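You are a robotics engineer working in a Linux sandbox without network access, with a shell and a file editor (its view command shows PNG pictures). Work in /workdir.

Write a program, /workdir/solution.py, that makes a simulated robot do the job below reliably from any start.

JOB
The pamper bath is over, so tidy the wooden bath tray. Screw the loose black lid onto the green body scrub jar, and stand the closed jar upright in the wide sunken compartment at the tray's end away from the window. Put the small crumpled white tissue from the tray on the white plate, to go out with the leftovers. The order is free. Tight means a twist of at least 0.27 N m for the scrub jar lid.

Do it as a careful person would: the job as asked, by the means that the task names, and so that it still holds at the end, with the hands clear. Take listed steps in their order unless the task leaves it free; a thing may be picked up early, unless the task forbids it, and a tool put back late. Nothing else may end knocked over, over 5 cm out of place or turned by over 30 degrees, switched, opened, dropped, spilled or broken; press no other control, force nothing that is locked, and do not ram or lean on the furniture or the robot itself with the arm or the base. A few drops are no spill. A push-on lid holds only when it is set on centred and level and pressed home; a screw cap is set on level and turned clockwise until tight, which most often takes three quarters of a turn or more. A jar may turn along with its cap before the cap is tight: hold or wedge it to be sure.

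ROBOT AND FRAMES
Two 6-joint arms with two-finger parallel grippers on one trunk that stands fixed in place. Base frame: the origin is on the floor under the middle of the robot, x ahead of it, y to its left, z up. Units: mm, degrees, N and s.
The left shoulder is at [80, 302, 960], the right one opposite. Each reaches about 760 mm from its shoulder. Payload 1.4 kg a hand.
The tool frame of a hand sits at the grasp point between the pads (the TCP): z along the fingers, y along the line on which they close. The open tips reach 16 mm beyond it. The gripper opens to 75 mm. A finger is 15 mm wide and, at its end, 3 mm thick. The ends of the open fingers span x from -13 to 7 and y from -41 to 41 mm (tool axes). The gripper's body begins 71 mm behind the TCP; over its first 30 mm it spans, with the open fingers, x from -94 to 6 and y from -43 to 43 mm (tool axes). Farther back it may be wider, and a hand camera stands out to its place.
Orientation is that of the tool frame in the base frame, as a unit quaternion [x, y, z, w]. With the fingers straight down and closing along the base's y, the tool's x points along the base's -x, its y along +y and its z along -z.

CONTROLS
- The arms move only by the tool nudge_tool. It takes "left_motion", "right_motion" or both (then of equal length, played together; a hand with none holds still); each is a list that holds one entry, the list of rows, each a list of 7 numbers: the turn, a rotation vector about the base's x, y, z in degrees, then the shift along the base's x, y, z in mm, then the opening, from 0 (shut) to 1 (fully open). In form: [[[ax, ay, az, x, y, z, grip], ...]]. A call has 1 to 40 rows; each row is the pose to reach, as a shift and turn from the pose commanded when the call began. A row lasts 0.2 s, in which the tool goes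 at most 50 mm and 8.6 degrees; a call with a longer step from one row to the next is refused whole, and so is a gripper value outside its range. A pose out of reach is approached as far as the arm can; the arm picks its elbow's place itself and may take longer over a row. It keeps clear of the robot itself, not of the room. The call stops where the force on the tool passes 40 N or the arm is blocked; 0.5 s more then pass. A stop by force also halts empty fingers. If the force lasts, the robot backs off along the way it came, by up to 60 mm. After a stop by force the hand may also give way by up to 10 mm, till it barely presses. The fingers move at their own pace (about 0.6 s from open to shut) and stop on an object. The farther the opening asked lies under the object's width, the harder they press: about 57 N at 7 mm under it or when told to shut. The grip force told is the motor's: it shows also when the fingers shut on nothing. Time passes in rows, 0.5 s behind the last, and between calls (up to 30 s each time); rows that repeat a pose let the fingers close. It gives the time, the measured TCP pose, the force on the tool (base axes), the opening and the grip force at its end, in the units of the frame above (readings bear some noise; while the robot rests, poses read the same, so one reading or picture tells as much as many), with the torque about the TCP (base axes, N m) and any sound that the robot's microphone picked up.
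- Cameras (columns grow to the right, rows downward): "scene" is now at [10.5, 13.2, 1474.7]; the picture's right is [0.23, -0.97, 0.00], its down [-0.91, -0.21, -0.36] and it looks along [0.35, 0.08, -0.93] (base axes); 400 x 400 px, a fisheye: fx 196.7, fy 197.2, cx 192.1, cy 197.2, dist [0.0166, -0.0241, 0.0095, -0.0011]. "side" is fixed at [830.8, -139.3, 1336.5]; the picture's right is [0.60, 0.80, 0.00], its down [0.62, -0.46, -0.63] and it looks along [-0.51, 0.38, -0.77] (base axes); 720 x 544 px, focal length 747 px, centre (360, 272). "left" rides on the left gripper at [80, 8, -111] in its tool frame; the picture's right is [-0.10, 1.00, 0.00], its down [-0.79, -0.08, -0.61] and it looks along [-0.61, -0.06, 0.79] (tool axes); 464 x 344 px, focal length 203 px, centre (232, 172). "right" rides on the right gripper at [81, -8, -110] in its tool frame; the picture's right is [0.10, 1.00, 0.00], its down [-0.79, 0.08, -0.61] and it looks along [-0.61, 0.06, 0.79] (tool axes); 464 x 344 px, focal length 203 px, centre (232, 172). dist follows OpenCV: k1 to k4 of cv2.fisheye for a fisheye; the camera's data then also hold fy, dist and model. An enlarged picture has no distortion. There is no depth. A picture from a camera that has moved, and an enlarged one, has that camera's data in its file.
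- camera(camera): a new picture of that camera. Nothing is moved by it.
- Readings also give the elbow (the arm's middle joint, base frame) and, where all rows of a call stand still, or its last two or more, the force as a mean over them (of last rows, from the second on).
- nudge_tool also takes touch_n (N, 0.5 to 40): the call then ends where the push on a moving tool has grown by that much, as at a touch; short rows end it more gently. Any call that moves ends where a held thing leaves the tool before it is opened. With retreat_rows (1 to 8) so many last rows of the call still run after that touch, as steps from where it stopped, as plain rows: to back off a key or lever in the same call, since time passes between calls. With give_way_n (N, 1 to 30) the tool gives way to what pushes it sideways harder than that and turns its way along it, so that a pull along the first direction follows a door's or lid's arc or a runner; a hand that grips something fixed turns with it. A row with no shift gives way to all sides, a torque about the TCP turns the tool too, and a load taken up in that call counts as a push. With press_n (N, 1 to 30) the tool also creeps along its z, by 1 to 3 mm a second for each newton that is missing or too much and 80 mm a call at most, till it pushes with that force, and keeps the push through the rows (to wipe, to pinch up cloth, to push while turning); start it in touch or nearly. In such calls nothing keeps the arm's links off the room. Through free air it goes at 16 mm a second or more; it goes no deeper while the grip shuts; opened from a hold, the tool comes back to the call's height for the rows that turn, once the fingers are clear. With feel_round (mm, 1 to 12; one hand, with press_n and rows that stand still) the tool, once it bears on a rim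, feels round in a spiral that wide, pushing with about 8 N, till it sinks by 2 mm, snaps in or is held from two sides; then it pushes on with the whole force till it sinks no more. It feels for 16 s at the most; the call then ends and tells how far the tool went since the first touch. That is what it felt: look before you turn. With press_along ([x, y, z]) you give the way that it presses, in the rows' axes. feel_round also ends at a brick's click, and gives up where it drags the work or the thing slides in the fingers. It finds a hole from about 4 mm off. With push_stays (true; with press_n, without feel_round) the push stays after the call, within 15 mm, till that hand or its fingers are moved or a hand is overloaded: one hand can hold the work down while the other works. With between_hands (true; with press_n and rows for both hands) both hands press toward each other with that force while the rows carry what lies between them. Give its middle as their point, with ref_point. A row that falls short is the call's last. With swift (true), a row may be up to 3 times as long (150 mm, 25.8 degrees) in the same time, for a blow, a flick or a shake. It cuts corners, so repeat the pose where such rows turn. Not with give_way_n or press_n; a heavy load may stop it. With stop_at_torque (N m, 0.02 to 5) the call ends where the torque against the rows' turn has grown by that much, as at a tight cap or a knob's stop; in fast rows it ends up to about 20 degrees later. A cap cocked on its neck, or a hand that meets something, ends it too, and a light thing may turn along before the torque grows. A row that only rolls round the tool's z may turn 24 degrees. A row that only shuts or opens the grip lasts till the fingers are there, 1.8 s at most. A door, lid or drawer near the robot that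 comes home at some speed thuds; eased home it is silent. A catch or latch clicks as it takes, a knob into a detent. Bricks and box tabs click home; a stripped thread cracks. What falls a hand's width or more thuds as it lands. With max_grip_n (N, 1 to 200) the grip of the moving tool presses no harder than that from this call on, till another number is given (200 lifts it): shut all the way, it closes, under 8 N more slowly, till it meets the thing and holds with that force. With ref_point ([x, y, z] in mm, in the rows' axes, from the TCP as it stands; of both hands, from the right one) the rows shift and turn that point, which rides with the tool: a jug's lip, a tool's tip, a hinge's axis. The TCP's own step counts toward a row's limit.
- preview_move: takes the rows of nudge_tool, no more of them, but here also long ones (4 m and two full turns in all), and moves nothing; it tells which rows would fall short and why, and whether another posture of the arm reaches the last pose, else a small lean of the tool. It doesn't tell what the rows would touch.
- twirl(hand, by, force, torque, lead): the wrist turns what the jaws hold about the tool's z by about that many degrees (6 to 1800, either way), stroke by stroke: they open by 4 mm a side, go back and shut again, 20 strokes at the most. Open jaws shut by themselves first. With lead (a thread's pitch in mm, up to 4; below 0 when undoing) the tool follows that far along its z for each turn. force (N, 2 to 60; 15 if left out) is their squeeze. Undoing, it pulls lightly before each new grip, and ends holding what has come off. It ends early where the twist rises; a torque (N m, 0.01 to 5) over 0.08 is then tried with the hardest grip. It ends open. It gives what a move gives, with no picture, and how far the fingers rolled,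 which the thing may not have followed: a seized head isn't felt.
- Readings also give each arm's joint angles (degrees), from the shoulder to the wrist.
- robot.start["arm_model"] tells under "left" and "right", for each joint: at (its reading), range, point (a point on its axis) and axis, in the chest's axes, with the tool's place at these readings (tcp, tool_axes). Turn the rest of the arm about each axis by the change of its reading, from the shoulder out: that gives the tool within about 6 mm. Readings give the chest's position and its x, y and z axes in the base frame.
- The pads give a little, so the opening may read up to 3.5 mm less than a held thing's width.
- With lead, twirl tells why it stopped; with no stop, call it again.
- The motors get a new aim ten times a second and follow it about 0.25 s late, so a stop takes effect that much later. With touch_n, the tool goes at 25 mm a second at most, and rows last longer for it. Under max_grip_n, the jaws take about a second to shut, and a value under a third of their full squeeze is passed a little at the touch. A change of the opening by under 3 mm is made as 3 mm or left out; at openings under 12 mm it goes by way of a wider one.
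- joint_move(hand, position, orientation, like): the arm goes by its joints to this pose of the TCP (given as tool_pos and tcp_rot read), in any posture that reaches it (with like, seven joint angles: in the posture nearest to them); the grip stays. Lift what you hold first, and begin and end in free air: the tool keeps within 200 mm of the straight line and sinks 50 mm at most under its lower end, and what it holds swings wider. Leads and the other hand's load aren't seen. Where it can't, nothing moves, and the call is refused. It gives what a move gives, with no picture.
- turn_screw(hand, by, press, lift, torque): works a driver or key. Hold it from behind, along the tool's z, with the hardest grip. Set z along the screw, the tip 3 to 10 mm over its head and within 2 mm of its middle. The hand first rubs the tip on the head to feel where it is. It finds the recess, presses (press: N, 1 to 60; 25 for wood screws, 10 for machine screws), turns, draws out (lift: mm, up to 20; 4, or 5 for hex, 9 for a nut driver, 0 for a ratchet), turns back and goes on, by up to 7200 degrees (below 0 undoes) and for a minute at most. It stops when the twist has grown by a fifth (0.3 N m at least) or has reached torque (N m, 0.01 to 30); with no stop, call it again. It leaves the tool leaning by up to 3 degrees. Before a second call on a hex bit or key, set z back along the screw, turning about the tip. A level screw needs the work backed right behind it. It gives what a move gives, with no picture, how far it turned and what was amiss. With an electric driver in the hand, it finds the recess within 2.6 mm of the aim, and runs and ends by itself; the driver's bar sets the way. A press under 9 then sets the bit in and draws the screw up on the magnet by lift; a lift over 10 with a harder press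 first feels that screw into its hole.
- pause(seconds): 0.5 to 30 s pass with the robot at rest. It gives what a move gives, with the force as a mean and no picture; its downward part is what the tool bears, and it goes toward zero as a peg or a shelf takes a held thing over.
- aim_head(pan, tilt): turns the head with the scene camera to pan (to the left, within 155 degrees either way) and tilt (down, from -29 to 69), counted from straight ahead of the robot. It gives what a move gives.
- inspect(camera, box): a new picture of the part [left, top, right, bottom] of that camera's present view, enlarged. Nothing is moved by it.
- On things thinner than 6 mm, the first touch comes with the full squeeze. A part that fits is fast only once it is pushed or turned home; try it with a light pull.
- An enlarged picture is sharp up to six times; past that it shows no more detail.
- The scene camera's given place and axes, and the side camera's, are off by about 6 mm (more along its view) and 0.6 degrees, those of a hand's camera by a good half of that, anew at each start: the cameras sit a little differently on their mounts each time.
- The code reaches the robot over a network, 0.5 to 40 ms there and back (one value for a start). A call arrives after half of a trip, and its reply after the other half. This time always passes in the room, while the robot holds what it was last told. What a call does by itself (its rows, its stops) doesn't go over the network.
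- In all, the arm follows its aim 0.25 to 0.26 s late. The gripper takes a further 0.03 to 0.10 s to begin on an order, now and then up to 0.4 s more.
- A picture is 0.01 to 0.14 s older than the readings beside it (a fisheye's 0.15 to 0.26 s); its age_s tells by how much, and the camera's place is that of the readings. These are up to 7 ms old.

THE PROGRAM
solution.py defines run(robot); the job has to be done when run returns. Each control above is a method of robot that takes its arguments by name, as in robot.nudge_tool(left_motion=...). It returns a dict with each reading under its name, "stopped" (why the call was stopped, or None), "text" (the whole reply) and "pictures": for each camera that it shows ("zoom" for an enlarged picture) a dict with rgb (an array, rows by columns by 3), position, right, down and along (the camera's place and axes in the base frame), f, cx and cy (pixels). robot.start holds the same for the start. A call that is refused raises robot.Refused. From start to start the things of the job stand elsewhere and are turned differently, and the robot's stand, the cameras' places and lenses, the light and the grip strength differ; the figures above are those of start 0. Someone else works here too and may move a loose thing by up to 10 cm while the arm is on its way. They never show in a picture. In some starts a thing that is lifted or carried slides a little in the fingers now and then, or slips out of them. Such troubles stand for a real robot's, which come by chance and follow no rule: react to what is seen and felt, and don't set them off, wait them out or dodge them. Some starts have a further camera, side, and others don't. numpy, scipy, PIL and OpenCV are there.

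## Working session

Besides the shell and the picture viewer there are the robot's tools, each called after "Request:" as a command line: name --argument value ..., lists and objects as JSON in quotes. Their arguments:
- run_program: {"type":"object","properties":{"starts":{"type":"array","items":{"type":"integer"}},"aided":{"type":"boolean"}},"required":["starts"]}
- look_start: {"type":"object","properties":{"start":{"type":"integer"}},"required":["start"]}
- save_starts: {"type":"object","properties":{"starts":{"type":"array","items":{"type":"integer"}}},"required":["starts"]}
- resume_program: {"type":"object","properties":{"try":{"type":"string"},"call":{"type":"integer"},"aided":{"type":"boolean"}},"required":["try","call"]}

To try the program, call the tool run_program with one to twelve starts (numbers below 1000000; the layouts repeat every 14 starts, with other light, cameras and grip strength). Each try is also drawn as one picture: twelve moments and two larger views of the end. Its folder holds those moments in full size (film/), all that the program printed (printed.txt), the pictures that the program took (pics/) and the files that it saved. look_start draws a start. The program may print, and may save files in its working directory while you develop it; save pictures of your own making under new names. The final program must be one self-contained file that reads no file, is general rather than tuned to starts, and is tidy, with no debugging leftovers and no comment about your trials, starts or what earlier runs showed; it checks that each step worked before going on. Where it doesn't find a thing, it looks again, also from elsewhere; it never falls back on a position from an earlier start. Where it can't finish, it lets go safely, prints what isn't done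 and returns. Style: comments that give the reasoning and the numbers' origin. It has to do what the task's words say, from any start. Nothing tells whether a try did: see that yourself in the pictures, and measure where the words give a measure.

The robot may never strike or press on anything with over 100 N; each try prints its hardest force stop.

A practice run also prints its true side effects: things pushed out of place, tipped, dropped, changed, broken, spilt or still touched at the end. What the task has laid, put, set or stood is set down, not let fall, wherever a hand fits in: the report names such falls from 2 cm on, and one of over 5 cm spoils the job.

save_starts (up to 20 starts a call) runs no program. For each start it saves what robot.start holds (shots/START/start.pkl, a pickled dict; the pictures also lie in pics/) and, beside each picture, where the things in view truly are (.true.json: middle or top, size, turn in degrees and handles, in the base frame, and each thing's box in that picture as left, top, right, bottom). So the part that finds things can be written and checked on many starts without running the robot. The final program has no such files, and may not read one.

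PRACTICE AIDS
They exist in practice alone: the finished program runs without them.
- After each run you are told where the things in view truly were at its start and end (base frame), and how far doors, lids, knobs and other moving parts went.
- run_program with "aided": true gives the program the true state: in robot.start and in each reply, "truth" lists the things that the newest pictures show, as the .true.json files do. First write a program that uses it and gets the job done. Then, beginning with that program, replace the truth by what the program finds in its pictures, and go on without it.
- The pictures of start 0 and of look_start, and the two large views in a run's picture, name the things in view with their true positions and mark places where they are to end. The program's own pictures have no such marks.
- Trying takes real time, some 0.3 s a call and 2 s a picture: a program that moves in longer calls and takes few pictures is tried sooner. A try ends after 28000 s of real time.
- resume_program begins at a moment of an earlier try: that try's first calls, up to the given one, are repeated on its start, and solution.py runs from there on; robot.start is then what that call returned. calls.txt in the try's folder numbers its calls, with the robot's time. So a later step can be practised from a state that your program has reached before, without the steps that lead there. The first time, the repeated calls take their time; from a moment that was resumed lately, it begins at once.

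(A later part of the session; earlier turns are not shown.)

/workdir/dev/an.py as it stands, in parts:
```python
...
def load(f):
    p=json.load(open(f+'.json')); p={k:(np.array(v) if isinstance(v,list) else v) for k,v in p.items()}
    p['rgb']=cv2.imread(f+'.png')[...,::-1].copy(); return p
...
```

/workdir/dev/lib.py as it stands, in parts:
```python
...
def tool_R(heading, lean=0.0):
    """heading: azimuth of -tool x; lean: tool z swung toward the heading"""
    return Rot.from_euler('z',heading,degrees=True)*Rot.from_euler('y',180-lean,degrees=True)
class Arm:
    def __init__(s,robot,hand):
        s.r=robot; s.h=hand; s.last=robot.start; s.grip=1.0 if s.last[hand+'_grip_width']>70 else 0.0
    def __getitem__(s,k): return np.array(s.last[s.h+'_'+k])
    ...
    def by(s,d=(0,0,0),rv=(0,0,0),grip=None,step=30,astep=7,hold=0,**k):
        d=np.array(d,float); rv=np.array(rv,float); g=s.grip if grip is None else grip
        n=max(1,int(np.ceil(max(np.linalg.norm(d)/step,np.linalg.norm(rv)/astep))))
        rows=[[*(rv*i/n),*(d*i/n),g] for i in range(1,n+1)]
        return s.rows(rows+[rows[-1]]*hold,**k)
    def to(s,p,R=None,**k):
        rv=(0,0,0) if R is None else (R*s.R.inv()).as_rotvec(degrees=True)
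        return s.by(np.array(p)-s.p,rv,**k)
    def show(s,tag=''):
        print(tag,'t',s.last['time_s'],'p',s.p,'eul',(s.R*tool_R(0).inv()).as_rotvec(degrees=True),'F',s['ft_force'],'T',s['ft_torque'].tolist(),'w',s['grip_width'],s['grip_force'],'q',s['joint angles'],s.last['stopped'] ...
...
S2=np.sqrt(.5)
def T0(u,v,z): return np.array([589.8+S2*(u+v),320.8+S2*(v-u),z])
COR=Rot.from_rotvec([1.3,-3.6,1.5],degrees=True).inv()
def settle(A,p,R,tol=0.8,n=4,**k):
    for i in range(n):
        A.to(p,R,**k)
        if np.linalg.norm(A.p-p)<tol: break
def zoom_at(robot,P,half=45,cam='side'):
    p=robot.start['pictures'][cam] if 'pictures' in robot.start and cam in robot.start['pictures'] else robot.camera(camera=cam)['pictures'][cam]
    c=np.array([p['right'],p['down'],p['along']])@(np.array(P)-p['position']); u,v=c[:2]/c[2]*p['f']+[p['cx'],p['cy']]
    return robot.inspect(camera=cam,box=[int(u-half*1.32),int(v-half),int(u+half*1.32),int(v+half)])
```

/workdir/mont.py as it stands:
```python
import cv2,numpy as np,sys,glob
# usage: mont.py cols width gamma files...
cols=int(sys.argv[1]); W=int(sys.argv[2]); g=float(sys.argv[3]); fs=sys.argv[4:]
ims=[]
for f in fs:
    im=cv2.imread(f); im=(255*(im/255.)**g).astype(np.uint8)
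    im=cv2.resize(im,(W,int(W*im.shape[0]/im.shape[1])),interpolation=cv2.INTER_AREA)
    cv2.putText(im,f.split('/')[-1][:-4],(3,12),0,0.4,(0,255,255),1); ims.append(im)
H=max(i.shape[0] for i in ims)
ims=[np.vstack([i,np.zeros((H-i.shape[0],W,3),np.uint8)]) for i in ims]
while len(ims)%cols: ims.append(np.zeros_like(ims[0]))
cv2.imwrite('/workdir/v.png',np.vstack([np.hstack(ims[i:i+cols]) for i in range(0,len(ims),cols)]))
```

View /workdir/v.png

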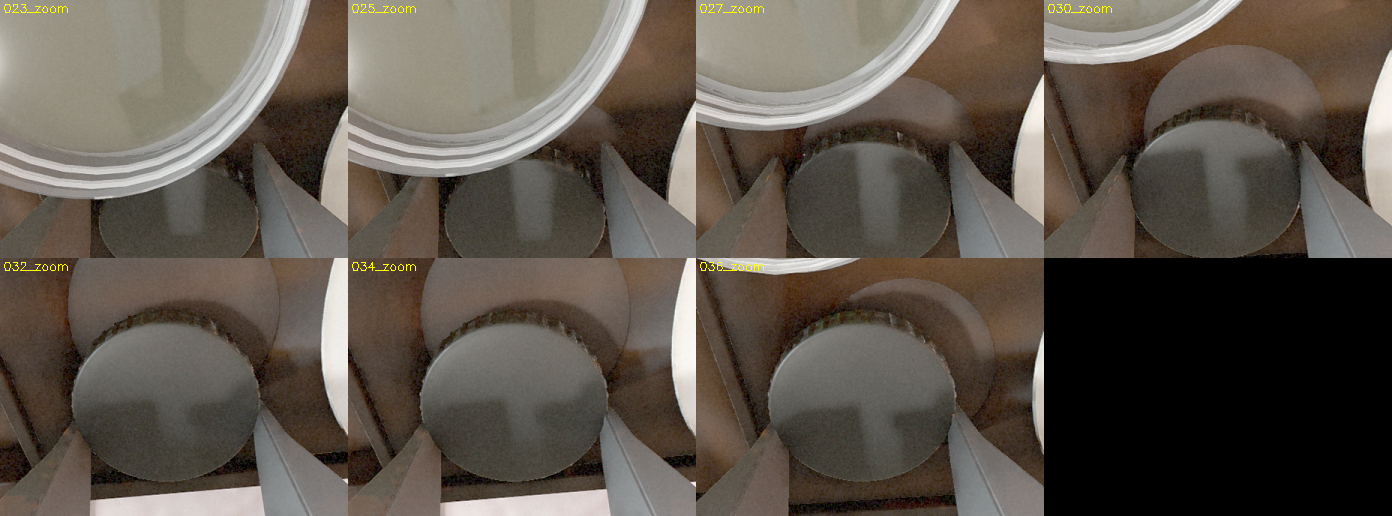

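```bash
cd /workdir
cat >> dev/lib.py <<'E'
class Kin:
    J=[0,1,3,4,5,6]
    def __init__(s,m,chest=(0,0,960.1)):
        s.at=np.array(m['at'])[s.J]; s.pt=np.array(m['point'])[s.J]+chest; s.ax=np.array(m['axis'])[s.J]; s.ax/=np.linalg.norm(s.ax,axis=1)[:,None]
        s.tcp=np.array(m['tcp'])+chest; s.R0=Rot.from_matrix(np.array(m['tool_axes']).T); s.rng=np.array(m['range'])[s.J]
    def fk(s,q):
        R=np.eye(3); t=np.zeros(3); P=[];A=[]
        for p,a,d in zip(s.pt,s.ax,np.radians(q-s.at)):
            P.append(R@p+t); A.append(R@a); r=Rot.from_rotvec(a*d).as_matrix(); t=t+R@(p-r@p); R=R@r
        p=R@s.tcp+t; A=np.array(A)
        return p,Rot.from_matrix(R)*s.R0,np.vstack([np.cross(A,p-np.array(P)).T/1000,A.T])
    def ik(s,p,R,q):
        q=np.array(q,float)
        for i in range(60):
            a,B,J=s.fk(q); e=np.r_[(p-a)/1000,(R*B.inv()).as_rotvec()]
            if np.linalg.norm(e)<1e-6: break
            q+=np.clip(np.degrees(np.linalg.solve(J.T@J+1e-6*np.eye(6),J.T@e)),-15,15)
        return q,np.linalg.norm(e)
E
cat > dev/e5.py <<'E'
def run(robot):
    L=Arm(robot,'left'); Rr=Arm(robot,'right')
    Rr.to([300,-200,880])
    cp=np.array(robot.start['left_tool_pos']); cR=Rot.from_quat(robot.start['left_tcp_rot']); log=[]
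    def go(p,R,tag,hold=4,**k):
        nonlocal cp,cR
        L.by(np.array(p)-cp,(R*cR.inv()).as_rotvec(degrees=True),hold=hold,**k); cp=np.array(p,float); cR=R
        log.append((tag,cp,cR.as_quat(),dict(L.last)))
    c=T0(-10,-312,0); R=COR*tool_R(-30)
    go(c+[0,0,800],R,'a',grip=0)
    go(c+[0,0,700],R,'a')
    for ax in range(3):
        for d in (4,8,12,20,16,12,8,0): go(c+[0,0,700]+np.eye(3)[ax]*d,R,'xyz'[ax])
    for h in (-40,-60,-90,-60,-30,0,30,60,90,60,30,0,-30): go(c+[0,0,700],COR*tool_R(h),'h')
    go(c+[0,0,600],R,'down')
    for z in (585,575,565,555,545,535,545,565,585,600): go(c+[0,0,z],R,'press')
    go(c+[0,0,580],R,'down')
    for n in (10,20):
        L.by(hold=10,press_n=n); log.append(('pn',cp,cR.as_quat(),dict(L.last))); L.show('pn'); print(L.last['text'][:300])
    pickle.dump((robot.start['arm_model'],log),open('log.pkl','wb'))
E
./mk e5
```

```text
(no output)
```

Request:
run_program --starts '[0]' --aided true

```text
start 0: the program ran to its end; ended at 97 s after 54 calls; force stops 0; side effects: bath tray is still touched; picture: runs/008_start0/film.png
truly, at the start (base frame, mm): body scrub jar middle [399.0, 214.0, 629.0], turned -152.0 degrees; bath tray's end compartment top [368.0, 99.0, 570.0], turned -45.0 degrees; crumpled tissue middle [594.0, 436.0, 604.0], turned -15.0 degrees; snack plate middle [573.0, 273.0, 598.0], turned -45.0 degrees; scrub jar lid middle [481.0, 141.0, 595.0], turned -45.0 degrees; crumpled wrapper middle [560.0, 399.0, 599.0], turned -35.0 degrees; orange slice middle [651.0, 404.0, 733.0], turned -52.0 degrees; wine glass middle [662.0, 416.0, 697.0], turned -45.0 degrees; lime slice middle [662.0, 416.0, 721.0], turned -50.0 degrees; cheese slice middle [606.0, 235.0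, 606.0], turned -33.0 degrees; chocolate bar middle [621.0, 306.0, 604.0], turned -56.0 degrees; cheese slice middle [605.0, 236.0, 602.0], turned -38.0 degrees; bath tray middle [590.0, 321.0, 580.0], turned -45.0 degrees
truly, at the end (base frame, mm): body scrub jar middle [399.0, 214.0, 629.0], turned -152.0 degrees; bath tray's end compartment top [368.0, 99.0, 570.0], turned -45.0 degrees; crumpled tissue middle [594.0, 436.0, 604.0], turned -15.0 degrees; snack plate middle [573.0, 273.0, 598.0], turned -45.0 degrees; scrub jar lid middle [481.0, 141.0, 595.0], turned -45.0 degrees; cheese slice middle [605.0, 236.0, 602.0], turned -38.0 degrees; cheese slice middle [606.0, 235.0, 606.0], turned -33.0 degrees; chocolate bar middle [621.0, 306.0, 604.0], turned -56.0 degrees; bath tray middle [590.0, 321.0, 580.0], turned -45.0 degrees; crumpled wrapper middle [560.0, 399.0, 599.0], turned -35.0 degrees; make-up cloth middle [779.0, 233.0, 647.0], its own corners [[742.0, 191.0, 594.0], [825.0, 272.0, 603.0], [813.0, 270.0, 591.0], [727.0, 193.0, 597.0]], 12% lying open; orange slice middle [651.0, 404.0, 733.0], turned -52.0 degrees
truly, parts that move: wire book rest turns from 0 (shut) to 35 (open) degrees: -0 at the start, -0 to -0 on the way, -0 at the end
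pn t 94.1 p [364.3 106.3 586.3] eul [ -1.7   4.2 -31.1] F [-3.4  3.6 13.3] T [-0.13, -0.22, 0.04] w 0.0 40.1 q [31.2 74.6  0.  84.2 24.7 87.2  0. ] 
time_s: 94.1
left_tool_pos: [364.3, 106.3, 586.3]
left_tcp_rot: [0.268, 0.963, -0.015, -0.036]
left_ft_force: [-3.4, 3.6, 13.3]
left_mean force: [-4.81, 3.76, 12.35]
left_ft_torque: [-0.13, -0.22, 0.04]
left_grip_width: 0.0
left_grip_force: 40.1
left_joint angles: [31.2, 74.6, 0.0, 84.2, 24.7, 87.2,
pn t 96.8 p [364.4 106.2 586.4] eul [ -1.4   5.6 -31.1] F [-3.6  3.3 21.4] T [-0.11, -0.37, 0.01] w 0.0 39.8 q [31.2 75.8  0.  81.5 27.7 87.2  0. ] 
time_s: 96.8
left_tool_pos: [364.4, 106.2, 586.4]
left_tcp_rot: [0.268, 0.962, -0.012, -0.048]
left_ft_force: [-3.6, 3.3, 21.4]
left_mean force: [-5.11, 4.13, 20.81]
left_ft_torque: [-0.11, -0.37, 0.01]
left_grip_width: 0.0
left_grip_force: 39.8
left_joint angles: [31.2, 75.8, 0.0, 81.5, 27.7, 87.2,
```

```bash
cd /workdir/dev; cat > a5.py <<'E'
from lib import *
import sys
m,log=pickle.load(open(sys.argv[1],'rb')); K=Kin(m['left']); D=[];T=[]
for tag,cp,cq,r in log:
    q=np.array(r['left_joint angles'])[K.J]; p=np.array(r['left_tool_pos']); R=Rot.from_quat(r['left_tcp_rot'])
    qm,_=K.ik(p,R,q); qc,_=K.ik(cp,Rot.from_quat(cq),q); a,B,J=K.fk(q)
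    tau=J.T@np.r_[r['left_ft_force'],r['left_ft_torque']]
    if tag in('z','h','press','pn','down'): print(f'{tag:5s}',p-cp,'dq',qc-qm,'tau',np.round(tau,2).tolist(),'Fz',r['left_ft_force'][2])
    if tag!='pn': D.append(np.radians(qc-qm));T.append(tau)
D=np.array(D);T=np.array(T)
for j in range(6):
    k=np.polyfit(D[:,j],T[:,j],1); print(j,np.round(k,2).tolist(),np.std(T[:,j]-np.polyval(k,D[:,j])).round(3))
print([k for k in log[-1][3]])
E
python3 a5.py ../runs/008_start0/log.pkl
```

```text
z     [ 0.4  1.9 -1.2] dq [ 0.2 -0.1 -0.2  0.3 -0.1  0.4] tau [-0.06, 0.27, 0.16, -0.01, 0.06, -0.02] Fz -0.7
z     [-1.6  3.1 -4.3] dq [ 0.2 -0.6 -0.3  0.4 -0.1  0.4] tau [-0.19, 0.64, -0.15, -0.47, 0.13, -0.06] Fz -2.9
z     [-1.6  3.1 -4.6] dq [ 0.2 -0.6 -0.3  0.4 -0.1  0.4] tau [-0.12, -0.02, -0.8, -0.73, 0.09, -0.02] Fz -1.9
z     [-0.7  2.7 -4.9] dq [ 0.2 -0.6 -0.3  0.7 -0.2  0.4] tau [-0.07, 0.05, -0.76, -0.71, 0.05, -0.07] Fz -2.0
z     [-0.7  2.2 -1. ] dq [ 0.1 -0.1 -0.2  0.1 -0.2  0.3] tau [-0.04, 0.18, -0.01, -0.09, 0.04, -0.03] Fz -0.7
z     [0.6 1.3 2.2] dq [ 0.1  0.5 -0.2 -0.1 -0.2  0.3] tau [-0.06, 0.04, 0.51, 0.46, 0.04, -0.04] Fz 1.1
z     [1.4 0.9 4.2] dq [ 0.1  0.8 -0.3 -0.2 -0.2  0.3] tau [-0.04, 0.03, 0.78, 0.68, 0.05, -0.0] Fz 1.7
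z     [0.5 1.2 3.6] dq [ 0.1  0.8 -0.5 -0.1 -0.2  0.3] tau [0.01, -0.07, 0.42, 0.42, 0.01, -0.01] Fz 1.3
h     [1.4 0.7 2. ] dq [ 0.2  0.4 -0.2  0.1 -0.1 -0.2] tau [-0.38, 0.39, 1.04, 0.73, 0.12, 0.01] Fz 1.0
h     [-0.6  2.7 -2.3] dq [ 0.3 -0.5  0.1 -0.2  0.1  0.1] tau [0.06, -0.41, -1.28, -0.87, 0.01, -0.1] Fz -1.4
h     [-2.1  2.  -3.7] dq [ 0.1 -0.9  0.5 -0.5 -0.  -0.5] tau [-0.29, -0.02, -1.03, -0.84, 0.1, -0.11] Fz -2.4
h     [-0.  -2.8  2.6] dq [-0.3  0.6 -0.3  0.3  0.1  0.5] tau [0.33, 0.14, 0.47, 0.35, -0.18, -0.01] Fz 0.6
h     [ 0.5 -1.4  2.7] dq [-0.1  0.5 -0.1 -0.1  0.1  0.4] tau [0.23, 0.56, 1.5, 1.03, -0.07, -0.03] Fz 1.4
h     [-0.8 -1.7 -0.2] dq [-0.3 -0.1  0.2 -0.2 -0.   0.2] tau [0.18, 0.08, -0.14, -0.14, -0.06, 0.0] Fz -0.6
h     [-4.2 -0.1 -4.1] dq [-0.3 -0.7 -0.1  0.1  0.   0.2] tau [0.17, -0.02, -0.89, -0.73, -0.06, 0.07] Fz -2.1
h     [-3.2  0.  -4.7] dq [-0.2 -1.1  0.7 -0.6 -0.   0.7] tau [0.26, -0.11, -0.72, -0.51, -0.07, 0.03] Fz -1.3
h     [-2.4  1.9 -4. ] dq [ 0.2 -0.7 -0.1  0.2  0.1  0.4] tau [-0.26, 0.1, -0.72, -0.54, 0.21, 0.05] Fz -2.1
h     [ 0.6 -1.4  1.7] dq [-0.2  0.4 -0.2  0.2 -0.1 -0.4] tau [-0.1, -0.19, -0.26, -0.11, -0.02, 0.03] Fz 0.2
h     [ 2.3 -0.4  2.3] dq [ 0.1  0.6 -0.3  0.4 -0.  -0.6] tau [-0.35, 0.08, 0.59, 0.41, 0.11, -0.03] Fz 1.0
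h     [1.  0.8 2.9] dq [ 0.2  0.7 -0.4  0.1  0.  -0.2] tau [-0.2, 0.03, 0.66, 0.57, 0.07, 0.0] Fz 1.5
h     [ 2.2 -0.2  2. ] dq [ 0.1  0.2  0.3 -0.2 -0.2 -0.5] tau [-0.01, 0.2, 1.04, 0.81, 0.04, 0.03] Fz 1.7
down  [0.5 0.8 3.9] dq [ 0.1  0.6 -0.2 -0.5 -0.2 -0.4] tau [0.03, 0.53, 1.23, 0.84, 0.02, 0.04] Fz 1.7
press [-0.   1.   3.1] dq [ 0.1  0.5 -0.2 -0.5 -0.2 -0.5] tau [-0.1, 0.53, 1.43, 1.04, 0.03, 0.05] Fz 2.5
press [ 0.5  0.4 11.6] dq [ 0.1  1.8 -0.5 -1.9 -0.2 -0.5] tau [-0.32, -1.44, 0.89, 1.25, 0.13, -0.04] Fz 8.1
press [ 0.6  0.4 21.6] dq [ 0.1  3.1 -0.5 -4.  -0.2 -0.5] tau [0.07, -2.9, 0.8, 1.7, -0.05, 0.09] Fz 13.2
press [ 0.8  0.2 31.7] dq [ 0.1  4.2  0.  -6.8 -0.1 -0.5] tau [0.15, -4.48, 0.69, 2.25, -0.12, 0.1] Fz 18.7
press [ 1.   0.1 41.8] dq [ 0.1  5.4  0.1 -9.1 -0.1 -0.4] tau [0.18, -6.36, 0.23, 2.66, -0.13, 0.09] Fz 24.2
press [ 1.5  0.  51.7] dq [  0.1   6.4   0.5 -11.6  -0.1  -0.5] tau [-0.03, -8.44, -0.74, 2.77, -0.05, 0.04] Fz 28.8
press [ 1.4 -0.1 42. ] dq [  0.1   4.8   1.5 -10.6  -0.1  -0.4] tau [0.0, -8.19, -2.97, 0.75, -0.07, 0.08] Fz 20.9
press [ 1.1  0.  21.9] dq [ 0.1  2.3  1.5 -6.2 -0.1 -0.4] tau [-0.36, -4.57, -2.08, -0.02, 0.16, -0.03] Fz 10.4
press [0.8 0.5 1.9] dq [ 0.1 -0.1  0.8 -1.3 -0.2 -0.5] tau [-0.14, -1.51, -1.94, -1.05, 0.05, 0.04] Fz -0.4
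press [-3.2  3.2 -5.4] dq [ 0.2 -1.   0.3 -0.1 -0.1 -0.3] tau [0.16, 0.06, -1.1, -0.95, -0.05, 0.09] Fz -3.6
down  [ 2.1 -0.5  6.5] dq [ 0.1  1.2 -0.5 -0.4 -0.2 -0.4] tau [-0.07, -0.11, 1.23, 1.03, -0.04, 0.02] Fz 4.2
pn    [ 2.2 -1.   6.3] dq [ 0.   0.1  1.8 -3.  -0.2 -0.4] tau [-0.48, -3.0, 0.72, 1.65, 0.11, -0.0] Fz 13.3
pn    [ 2.3 -1.1  6.4] dq [ 0.  -1.   4.2 -5.7 -0.1 -0.3] tau [-0.32, -5.89, -0.1, 2.14, 0.09, 0.0] Fz 21.4
0 [-36.71, 0.01] 0.161
1 [-63.98, -0.1] 0.988
2 [-84.24, 0.02] 0.863
3 [-11.44, 0.01] 0.803
4 [-4.95, -0.01] 0.098
5 [-3.9, 0.01] 0.049
['stopped', 'text', 'time_s', 'left_tool_pos', 'left_tcp_rot', 'left_ft_force', 'left_mean force', 'left_ft_torque', 'left_grip_width', 'left_grip_force', 'left_joint angles', 'left_elbow', 'right_tool_pos', 'right_tcp_rot', 'right_ft_force', 'right_mean force', 'right_ft_torque', 'right_grip_width', 'right_grip_force', 'right_joint angles', 'right_elbow', "left joints allow a turn about the tool's z of", 'chest position', 'chest axes', 'head pan, tilt', 'truth', 'pictures']
```

```bash
cd /workdir
cat >> dev/lib.py <<'E'
def get(rep,n):
    for t in rep.get('truth',[]):
        if t['name']==n: return t
def arms(robot):
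    s=robot.start
    if 'left_tool_pos' not in s: s=robot.pause(seconds=0.5)
    class X: start=s; nudge_tool=robot.nudge_tool
    return Arm(X,'left'),Arm(X,'right')
def look(robot,box=(130,40,334,212)):
    r=robot.inspect(camera='left',box=list(box)); 
    print('      ',*[f"{t['name'][-3:]} {t['centre']} yaw {t['yaw']} tilt {t['tilt']} {t['foot_top_z']}" for t in r['truth'] if 'scrub' in t['name']])
    return r
E
cat > dev/e6.py <<'E'
def run(robot):
    L,Rr=arms(robot)
    Rr.to([300,-200,880])
    sh=np.array([-2,1,0]); R=COR*tool_R(-45); fw=np.array([S2,-S2,0])
    jar=np.array([399,214,673.])-fw*3
    L.to(jar+[0,0,60]-sh,R); settle(L,jar+[0,0,22]-sh,R); L.show(); look(robot)
    settle(L,jar-sh,R,step=8); L.show(); look(robot)
    L.by(grip=0); L.show('shut'); look(robot)
    L.by([0,0,28],step=8); L.show('lift'); r=look(robot)
    goal=T0(-20,-313,0)
    for i in range(2):
        d=goal-get(r,'body scrub jar')['centre']; d[2]=0
        L.by(d,step=15); L.show('carry'); r=look(robot)
    L.by([0,0,-(get(r,'body scrub jar')['foot_top_z'][0]-570)-10],step=5); L.show('down'); look(robot)
    L.by(grip=1); L.by([0,0,70]); look(robot)
    R=COR*tool_R(-45,12)
    L.to(T0(25,-204,720)-sh,R); settle(L,T0(28,-204,625)-sh,R); look(robot)
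    settle(L,T0(28,-204,607)-sh,R,step=6); L.show(); look(robot)
    settle(L,T0(48,-204,607)-sh,R,step=4,n=2); L.show(); look(robot)
    L.by(grip=0); L.show('shut'); look(robot)
    L.by([0,0,85],step=15); L.show('lift'); r=look(robot)
E
./mk e6
```

```text
(no output)
```

Request:
run_program --starts '[0]' --aided true

```text
start 0: the program ran to its end; ended at 35 s after 43 calls; force stops 0; side effects: scrub jar/cap is still touched; picture: runs/009_start0/film.png
truly, at the start (base frame, mm): body scrub jar middle [399.0, 214.0, 629.0], turned -152.0 degrees; bath tray's end compartment top [368.0, 99.0, 570.0], turned -45.0 degrees; crumpled tissue middle [594.0, 436.0, 604.0], turned -15.0 degrees; snack plate middle [573.0, 273.0, 598.0], turned -45.0 degrees; scrub jar lid middle [481.0, 141.0, 595.0], turned -45.0 degrees; crumpled wrapper middle [560.0, 399.0, 599.0], turned -35.0 degrees; orange slice middle [651.0, 404.0, 733.0], turned -52.0 degrees; wine glass middle [662.0, 416.0, 697.0], turned -45.0 degrees; lime slice middle [662.0, 416.0, 721.0], turned -50.0 degrees; cheese slice middle [606.0, 235.0, 606.0], turned -33.0 degrees; chocolate bar middle [621.0, 306.0, 604.0], turned -56.0 degrees; cheese slice middle [605.0, 236.0, 602.0], turned -38.0 degrees; bath tray middle [590.0, 321.0, 580.0], turned -45.0 degrees
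truly, at the end (base frame, mm): body scrub jar middle [352.0, 114.0, 611.0], turned -152.0 degrees; bath tray's end compartment top [368.0, 99.0, 570.0], turned -45.0 degrees; crumpled tissue middle [594.0, 436.0, 604.0], turned -15.0 degrees; snack plate middle [573.0, 273.0, 598.0], turned -45.0 degrees; scrub jar lid middle [477.0, 138.0, 669.0], turned -43.0 degrees; cheese slice middle [606.0, 235.0, 606.0], turned -33.0 degrees; cheese slice middle [605.0, 236.0, 602.0], turned -38.0 degrees; chocolate bar middle [621.0, 306.0, 604.0], turned -56.0 degrees; bath tray middle [590.0, 321.0, 580.0], turned -45.0 degrees; crumpled wrapper middle [560.0, 399.0, 599.0], turned -35.0 degrees; make-up cloth middle [779.0, 233.0, 647.0], its own corners [[742.0, 191.0, 594.0], [825.0, 272.0, 603.0], [813.0, 270.0, 591.0], [727.0, 193.0, 597.0]], 12% lying open; orange slice middle [651.0, 404.0, 733.0], turned -52.0 degrees; wire book rest middle [781.0, 269.0, 667.0], turned to -0.0 degrees (shut 0.0, open 35.0); wine glass middle [662.0, 416.0, 697.0], turned -45.0 degrees; lime slice middle [662.0, 416.0, 721.0], turned -50.0 degrees; soap bar middle [752.0, 397.0, 610.0], turned -48.0 degrees
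truly, parts that move: wire book rest turns from 0 (shut) to 35 (open) degrees: -0 at the start, -0 to -0 on the way, -0 at the end
ft t 13.1 p [394.2 216.8 687.8] eul [ -2.9   4.1 -46.2] F [ 3.  -1.3 -6.3] T [-0.01, -0.01, 0.06] w 66.4 56.8 q [ 16.5  54.1   0.   98.3  31.9  87.7 -29.8] 
       jar [392.0, 217.0, 643.0] yaw -152.0 tilt 1 [601.0, 685.0] lid [481.0, 141.0, 595.0] yaw -45.0 tilt 0 [588.0, 602.0]
carry t 15.2 p [359.2 113.  693.9] eul [ -2.7   3.2 -46.5] F [-4.3  2.6 -0.9] T [-0.04, -0.02, -0.02] w 66.4 57.3 q [ 32.3  53.9   0.   96.5  32.3  87.  -14.3] 
       jar [358.0, 111.0, 648.0] yaw -152.0 tilt 1 [607.0, 690.0] lid [481.0, 141.0, 595.0] yaw -45.0 tilt 0 [588.0, 602.0]
carry t 16.0 p [357.6 115.2 693. ] eul [ -2.6   3.3 -46.5] F [ 3.5 -1.7 -4.4] T [0.04, 0.06, -0.02] w 66.4 56.6 q [ 32.2  53.8   0.   97.1  31.9  87.  -14.4] 
       jar [355.0, 113.0, 647.0] yaw -152.0 tilt 1 [606.0, 689.0] lid [481.0, 141.0, 595.0] yaw -45.0 tilt 0 [588.0, 602.0]
down t 18.5 p [355.2 116.3 656.6] eul [ -2.5   3.9 -46.4] F [-2.5  0.8  3.4] T [0.05, -0.05, -0.06] w 66.4 56.5 q [ 32.2  59.9   0.   95.7  27.8  87.  -14.3] 
       jar [353.0, 115.0, 611.0] yaw -152.0 tilt 1 [570.0, 653.0] lid [481.0, 141.0, 595.0] yaw -45.0 tilt 0 [588.0, 602.0]
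       jar [352.0, 114.0, 611.0] yaw -152.0 tilt 0 [570.0, 652.0] lid [481.0, 141.0, 595.0] yaw -45.0 tilt 0 [588.0, 602.0]
       jar [352.0, 114.0, 611.0] yaw -152.0 tilt 0 [570.0, 652.0] lid [481.0, 141.0, 595.0] yaw -45.0 tilt 0 [588.0, 602.0]
 t 29.1 p [467.6 155.6 603. ] eul [ -7.7  -8.6 -46. ] F [ 2.6 -0.3 -0.5] T [0.08, -0.1, 0.06] w 75.0 0.0 q [ 19.   73.    0.   79.7  19.5  81.9 -26.6] 
       jar [352.0, 114.0, 611.0] yaw -152.0 tilt 0 [570.0, 652.0] lid [481.0, 140.0, 595.0] yaw -47.0 tilt 0 [588.0, 602.0]
 t 31.7 p [482.  140.7 607.7] eul [ -7.8  -8.4 -45.9] F [-4.2  2.4  2.7] T [-0.05, -0.04, -0.06] w 75.0 0.2 q [ 20.1  75.3   0.   72.3  24.5  82.1 -25.3] 
       jar [352.0, 114.0, 611.0] yaw -152.0 tilt 0 [570.0, 652.0] lid [483.0, 138.0, 595.0] yaw -43.0 tilt 0 [588.0, 602.0]
shut t 33.1 p [482.7 140.1 608.4] eul [ -7.8  -8.4 -45.9] F [-3.7  2.2  2.7] T [-0.03, -0.03, -0.03] w 73.4 56.8 q [ 20.2  75.4   0.   72.   24.8  82.1 -25.3] 
       jar [352.0, 114.0, 611.0] yaw -152.0 tilt 0 [570.0, 652.0] lid [483.0, 137.0, 595.0] yaw -43.0 tilt 0 [588.0, 602.0]
lift t 34.9 p [477.4 141.  682.9] eul [ -7.8  -7.5 -45.9] F [ 5.3 -1.  -3.4] T [-0.04, 0.01, 0.0] w 73.4 57.0 q [ 20.3  63.2   0.   77.7  32.2  82.1 -25.3] 
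       jar [352.0, 114.0, 611.0] yaw -152.0 tilt 0 [570.0, 652.0] lid [477.0, 138.0, 669.0] yaw -43.0 tilt 1 [661.0, 677.0]
```

```bash
cd /workdir; python3 mont.py 5 280 0.5 runs/009_start*/pics/*zoom.png; tail -1 runs/009_start0/calls.txt
```

```text
43 34.9 s inspect
```

View /workdir/v.png

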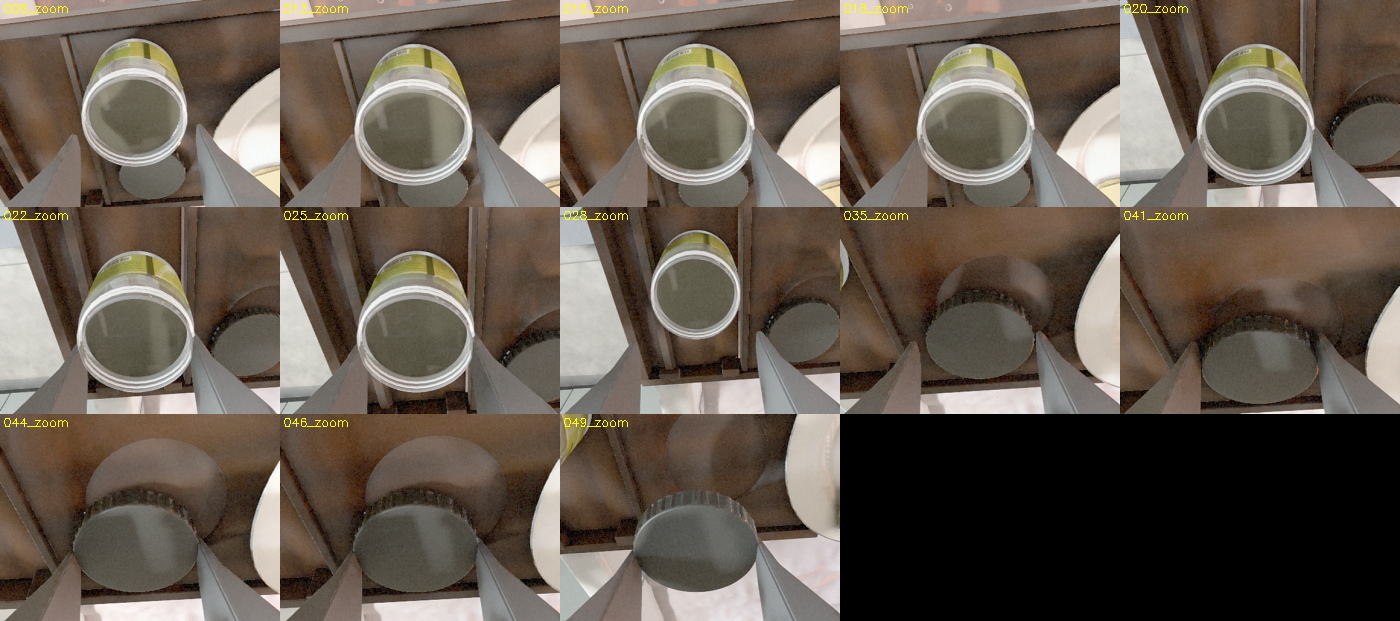

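```bash
cd /workdir; cat >> dev/lib.py <<'E'
UP=COR.apply([0,0,1.])
def brief(L,tag=''):
    r=L.last; print(tag,L.p,'q7',L['joint angles'][6],'F',L['ft_force'],'Tz',L['ft_torque'][2],'w',L['grip_width'],(r['stopped'] or '')[:90],[ (k,v) for k,v in r.items() if 'sound' in k or 'heard' in k] or '')
E
cat > dev/e7.py <<'E'
def run(robot):
    L,Rr=arms(robot)
    L.by([-122,-24,15],step=30)
    L.by(rv=UP*118); r=look(robot)
    for i in range(3):
        d=np.array(get(r,'body scrub jar')['centre'])-get(r,'scrub jar lid')['centre']; d[2]=(665,660,657)[i]+7-get(r,'scrub jar lid')['centre'][2]
        L.by(d); brief(L); r=look(robot)
    zoom_at(robot,[352,114,650],50)
    L.by([0,0,-22],step=3); brief(L,'down'); r=look(robot)
    zoom_at(robot,[352,114,650],50)
    for i in range(6):
        L.by(rv=-UP*37,astep=6,press_n=8,press_along=[0,0,-1]); brief(L,'turn'); r=look(robot)
    zoom_at(robot,[352,114,650],50)
    print(L.last['text'][-400:])
E
./mk e7
```

```text
(no output)
```

Request:
resume_program --try "009_start0" --call 43 --aided true

```text
start 0: the program ran to its end; ended at 50 s after 29 calls; force stops 0; side effects: none; picture: runs/010_start0/film.png
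truly, at the start (base frame, mm): body scrub jar middle [399.0, 214.0, 629.0], turned -152.0 degrees; bath tray's end compartment top [368.0, 99.0, 570.0], turned -45.0 degrees; crumpled tissue middle [594.0, 436.0, 604.0], turned -15.0 degrees; snack plate middle [573.0, 273.0, 598.0], turned -45.0 degrees; scrub jar lid middle [481.0, 141.0, 595.0], turned -45.0 degrees; crumpled wrapper middle [560.0, 399.0, 599.0], turned -35.0 degrees; orange slice middle [651.0, 404.0, 733.0], turned -52.0 degrees; wine glass middle [662.0, 416.0, 697.0], turned -45.0 degrees; lime slice middle [662.0, 416.0, 721.0], turned -50.0 degrees; cheese slice middle [606.0, 235.0, 606.0], turned -33.0 degrees; chocolate bar middle [621.0, 306.0, 604.0], turned -56.0 degrees; cheese slice middle [605.0, 236.0, 602.0], turned -38.0 degrees; bath tray middle [590.0, 321.0, 580.0], turned -45.0 degrees
truly, at the end (base frame, mm): body scrub jar middle [352.0, 114.0, 611.0], turned -152.0 degrees; bath tray's end compartment top [368.0, 99.0, 570.0], turned -45.0 degrees; crumpled tissue middle [594.0, 436.0, 604.0], turned -15.0 degrees; snack plate middle [573.0, 273.0, 598.0], turned -45.0 degrees; scrub jar lid middle [473.0, 141.0, 595.0], turned -41.0 degrees; cheese slice middle [606.0, 235.0, 606.0], turned -33.0 degrees; cheese slice middle [605.0, 236.0, 602.0], turned -38.0 degrees
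truly, parts that move: wire book rest turns from 0 (shut) to 35 (open) degrees: -0 at the start, -0 to -0 on the way, -0 at the end
       jar [352.0, 114.0, 611.0] yaw -152.0 tilt 0 [570.0, 652.0] lid [473.0, 141.0, 595.0] yaw -41.0 tilt 0 [588.0, 602.0]
 [238.1  88.1 779.8] q7 116.3 F [ 3.9 -2.2 -2.3] Tz -0.23 w 75.0  
       jar [352.0, 114.0, 611.0] yaw -152.0 tilt 0 [570.0, 652.0] lid [473.0, 141.0, 595.0] yaw -41.0 tilt 0 [588.0, 602.0]
 [236.6  88.8 780.8] q7 116.3 F [ 3.3 -2.5 -0.6] Tz -0.16 w 75.0  
       jar [352.0, 114.0, 611.0] yaw -152.0 tilt 0 [570.0, 652.0] lid [473.0, 141.0, 595.0] yaw -41.0 tilt 0 [588.0, 602.0]
 [234.6  89.4 782.1] q7 116.2 F [ 3.4 -1.2 -1. ] Tz -0.19 w 75.0  
       jar [352.0, 114.0, 611.0] yaw -152.0 tilt 0 [570.0, 652.0] lid [473.0, 141.0, 595.0] yaw -41.0 tilt 0 [588.0, 602.0]
down [233.9  89.8 762.8] q7 116.3 F [0.3 1.  2. ] Tz -0.16 w 75.0  
       jar [352.0, 114.0, 611.0] yaw -152.0 tilt 0 [570.0, 652.0] lid [473.0, 141.0, 595.0] yaw -41.0 tilt 0 [588.0, 602.0]
turn [232.8  88.3 755.8] q7 107.4 F [-0.7 -0.2  1.6] Tz 0.04 w 75.0  
       jar [352.0, 114.0, 611.0] yaw -152.0 tilt 0 [570.0, 652.0] lid [473.0, 141.0, 595.0] yaw -41.0 tilt 0 [588.0, 602.0]
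turn [233.1  88.6 755.8] q7 107.3 F [-0.7 -0.1  0.9] Tz 0.02 w 75.0  
       jar [352.0, 114.0, 611.0] yaw -152.0 tilt 0 [570.0, 652.0] lid [473.0, 141.0, 595.0] yaw -41.0 tilt 0 [588.0, 602.0]
turn [233.   88.7 755.8] q7 107.3 F [0.1 0.2 1.4] Tz 0.04 w 75.0  
       jar [352.0, 114.0, 611.0] yaw -152.0 tilt 0 [570.0, 652.0] lid [473.0, 141.0, 595.0] yaw -41.0 tilt 0 [588.0, 602.0]
turn [233.   88.7 755.7] q7 107.3 F [0.  0.2 0.8] Tz 0.03 w 75.0  
       jar [352.0, 114.0, 611.0] yaw -152.0 tilt 0 [570.0, 652.0] lid [473.0, 141.0, 595.0] yaw -41.0 tilt 0 [588.0, 602.0]
turn [233.   88.7 755.7] q7 107.3 F [0.4 0.4 1.3] Tz 0.01 w 75.0  
       jar [352.0, 114.0, 611.0] yaw -152.0 tilt 0 [570.0, 652.0] lid [473.0, 141.0, 595.0] yaw -41.0 tilt 0 [588.0, 602.0]
turn [233.   88.7 755.7] q7 107.3 F [-0.6 -0.5  1.3] Tz 0.07 w 75.0  
       jar [352.0, 114.0, 611.0] yaw -152.0 tilt 0 [570.0, 652.0] lid [473.0, 141.0, 595.0] yaw -41.0 tilt 0 [588.0, 602.0]
ht_ft_force: [1.9, 0.9, -0.2]
right_ft_torque: [-0.03, -0.06, 0.0]
right_grip_width: 75.0
right_grip_force: 0.1
right_joint angles: [19.2, 11.3, 0.0, 115.6, 53.2, 89.7, 19.1]
right_elbow: [127.9, -276.0, 1219.0]
left joints allow a turn about the tool's z of: [0.0, -10.0]
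chest position: [-0.1, 0.0, 960.1]
chest axes: [[1.0, 0.0, 0.0], [0.0, 1.0, 0.0], [0.0, 0.0, 1.0]]
head pan, tilt: [13.2, 68.8]
```

```bash
cd /workdir; sed -i "s/s.grip=1.0 if s.last\[hand+'_grip_width'\]>70 else 0.0/s.grip=1.0 if s.last[hand+'_grip_force']<10 else 0.0/" dev/lib.py; ./mk e7
```

```text
(no output)
```

Request:
resume_program --try "009_start0" --call 43 --aided true

```text
start 0: the program ran to its end; ended at 56 s after 29 calls; force stops 0; side effects: scrub jar/cap is still touched; picture: runs/011_start0/film.png
truly, at the start (base frame, mm): body scrub jar middle [399.0, 214.0, 629.0], turned -152.0 degrees; bath tray's end compartment top [368.0, 99.0, 570.0], turned -45.0 degrees; crumpled tissue middle [594.0, 436.0, 604.0], turned -15.0 degrees; snack plate middle [573.0, 273.0, 598.0], turned -45.0 degrees; scrub jar lid middle [481.0, 141.0, 595.0], turned -45.0 degrees; crumpled wrapper middle [560.0, 399.0, 599.0], turned -35.0 degrees; orange slice middle [651.0, 404.0, 733.0], turned -52.0 degrees; wine glass middle [662.0, 416.0, 697.0], turned -45.0 degrees; lime slice middle [662.0, 416.0, 721.0], turned -50.0 degrees; cheese slice middle [606.0, 235.0, 606.0], turned -33.0 degrees; chocolate bar middle [621.0, 306.0, 604.0], turned -56.0 degrees; cheese slice middle [605.0, 236.0, 602.0], turned -38.0 degrees; bath tray middle [590.0, 321.0, 580.0], turned -45.0 degrees
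truly, at the end (base frame, mm): body scrub jar middle [354.0, 106.0, 612.0], turned -169.0 degrees; bath tray's end compartment top [368.0, 99.0, 570.0], turned -45.0 degrees; crumpled tissue middle [594.0, 436.0, 604.0], turned -15.0 degrees; snack plate middle [573.0, 273.0, 598.0], turned -45.0 degrees; scrub jar lid middle [353.0, 107.0, 650.0], turned -145.0 degrees; cheese slice middle [606.0, 236.0, 606.0], turned -34.0 degrees; cheese slice middle [605.0, 236.0, 602.0], turned -38.0 degrees; chocolate bar middle [621.0, 306.0, 604.0], turned -56.0 degrees; bath tray middle [590.0, 321.0, 580.0], turned -45.0 degrees; crumpled wrapper middle [560.0, 399.0, 599.0], turned -35.0 degrees; orange slice middle [651.0, 404.0, 733.0], turned -52.0 degrees; wine glass middle [662.0, 416.0, 697.0], turned -45.0 degrees; lime slice middle [662.0, 416.0, 721.0], turned -50.0 degrees; make-up cloth middle [779.0, 233.0, 647.0], its own corners [[742.0, 191.0, 594.0], [825.0, 272.0, 603.0], [813.0, 270.0, 591.0], [727.0, 193.0, 597.0]], 12% lying open
truly, parts that move: wire book rest turns from 0 (shut) to 35 (open) degrees: -0 at the start, -0 to -0 on the way, -0 at the end
       jar [352.0, 114.0, 611.0] yaw -152.0 tilt 0 [570.0, 652.0] lid [356.0, 113.0, 687.0] yaw 74.0 tilt 2 [679.0, 695.0]
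 [357.  113.6 693.2] q7 100.2 F [-0.8  0.7  3.5] Tz -0.02 w 73.4  
       jar [352.0, 114.0, 611.0] yaw -152.0 tilt 0 [570.0, 652.0] lid [360.0, 110.0, 680.0] yaw 74.0 tilt 2 [671.0, 689.0]
 [347.5 119.  679.1] q7 100.3 F [ 0.2 -0.6  0.9] Tz 0.01 w 73.4  
       jar [352.0, 114.0, 611.0] yaw -152.0 tilt 0 [570.0, 652.0] lid [351.0, 116.0, 666.0] yaw 74.0 tilt 2 [657.0, 674.0]
 [345.5 118.6 676.5] q7 100.5 F [-4.1  1.8  3.2] Tz -0.03 w 73.4  
       jar [352.0, 114.0, 611.0] yaw -152.0 tilt 0 [570.0, 652.0] lid [349.0, 117.0, 663.0] yaw 74.0 tilt 2 [654.0, 672.0]
down [351.  116.3 672.1] q7 100.6 F [-4.9  3.9 16.9] Tz 0.07 w 73.4  
       jar [356.0, 113.0, 613.0] yaw -152.0 tilt 4 [568.0, 658.0] lid [355.0, 114.0, 659.0] yaw 75.0 tilt 2 [650.0, 668.0]
turn [351.8 115.2 664.4] q7 64.1 F [-1.5  0.4 10.5] Tz 0.1 w 73.4  
       jar [356.0, 112.0, 611.0] yaw -157.0 tilt 0 [570.0, 652.0] lid [356.0, 112.0, 651.0] yaw 39.0 tilt 2 [643.0, 660.0]
turn [352.4 116.6 663.3] q7 28.2 F [-2.4  0.  11.5] Tz 0.11 w 73.4  
       jar [356.0, 112.0, 611.0] yaw -158.0 tilt 1 [570.0, 653.0] lid [355.0, 112.0, 651.0] yaw 2.0 tilt 1 [643.0, 658.0]
turn [353.7 115.9 662.3] q7 -7.1 F [-2.8  1.  12.6] Tz 0.13 w 73.4  
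       jar [356.0, 111.0, 611.0] yaw -158.0 tilt 0 [570.0, 652.0] lid [356.0, 111.0, 650.0] yaw -35.0 tilt 0 [643.0, 657.0]
turn [354.4 113.1 662. ] q7 -42.1 F [-0.9  1.5 11.9] Tz 0.06 w 73.4  
       jar [356.0, 109.0, 611.0] yaw -163.0 tilt 0 [570.0, 653.0] lid [355.0, 109.0, 650.0] yaw -71.0 tilt 0 [642.0, 657.0]
turn [354.2 110.8 662.1] q7 -79.5 F [-3.7  0.8 12.7] Tz 0.13 w 73.4  
       jar [355.0, 106.0, 612.0] yaw -168.0 tilt 1 [570.0, 654.0] lid [354.0, 106.0, 650.0] yaw -109.0 tilt 2 [642.0, 658.0]
turn [352.2 109.9 662.6] q7 -116.6 F [-0.1 -0.8 10.4] Tz 0.08 w 73.4  
       jar [354.0, 106.0, 612.0] yaw -169.0 tilt 3 [569.0, 656.0] lid [353.0, 107.0, 650.0] yaw -145.0 tilt 3 [641.0, 660.0]
: [1.4, -0.7, -0.4]
right_ft_torque: [-0.02, -0.01, -0.05]
right_grip_width: 75.0
right_grip_force: 0.1
right_joint angles: [19.2, 11.3, 0.0, 115.6, 53.2, 89.7, 19.1]
right_elbow: [128.1, -276.0, 1218.9]
left joints allow a turn about the tool's z of: [0.0, -240.0]
chest position: [-0.2, 0.0, 960.1]
chest axes: [[1.0, 0.0, 0.0001], [0.0, 1.0, 0.0], [-0.0001, 0.0, 1.0]]
head pan, tilt: [13.2, 68.8]
```

```bash
cd /workdir; tail -1 runs/011_start0/calls.txt; cat >> dev/lib.py <<'E'
def regrip(robot,L,heading=72,lean=12,dz=0):
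    L.by([0,0,18],hold=2); L.by(grip=1); L.by([0,0,30]); r=look(robot)
    lid=np.array(get(r,'scrub jar lid')['centre']); R=COR*tool_R(heading,lean); fw=np.array([np.cos(np.radians(heading)),np.sin(np.radians(heading)),0])
    sh=np.array([2,-3,0]); p=lid+[0,0,12+dz]-sh
    L.by(rv=UP*110); L.to(p-fw*22+[0,0,25],R)
    settle(L,p-fw*22,R,step=6); look(robot); settle(L,p-fw*2,R,step=4,n=2); look(robot); L.by(grip=0); brief(L,'shut'); look(robot)
E
cat > dev/e8.py <<'E'
def run(robot):
    L,Rr=arms(robot)
    regrip(robot,L)
    L.by([0,0,-30],step=5,hold=3); brief(L,'press')
    for i in range(10):
        L.by(rv=-UP*20,astep=5,press_n=25,press_along=[0,0,-1],hold=2); brief(L,'turn'); r=look(robot)
E
./mk e8
```

```text
72 56.5 s inspect
```

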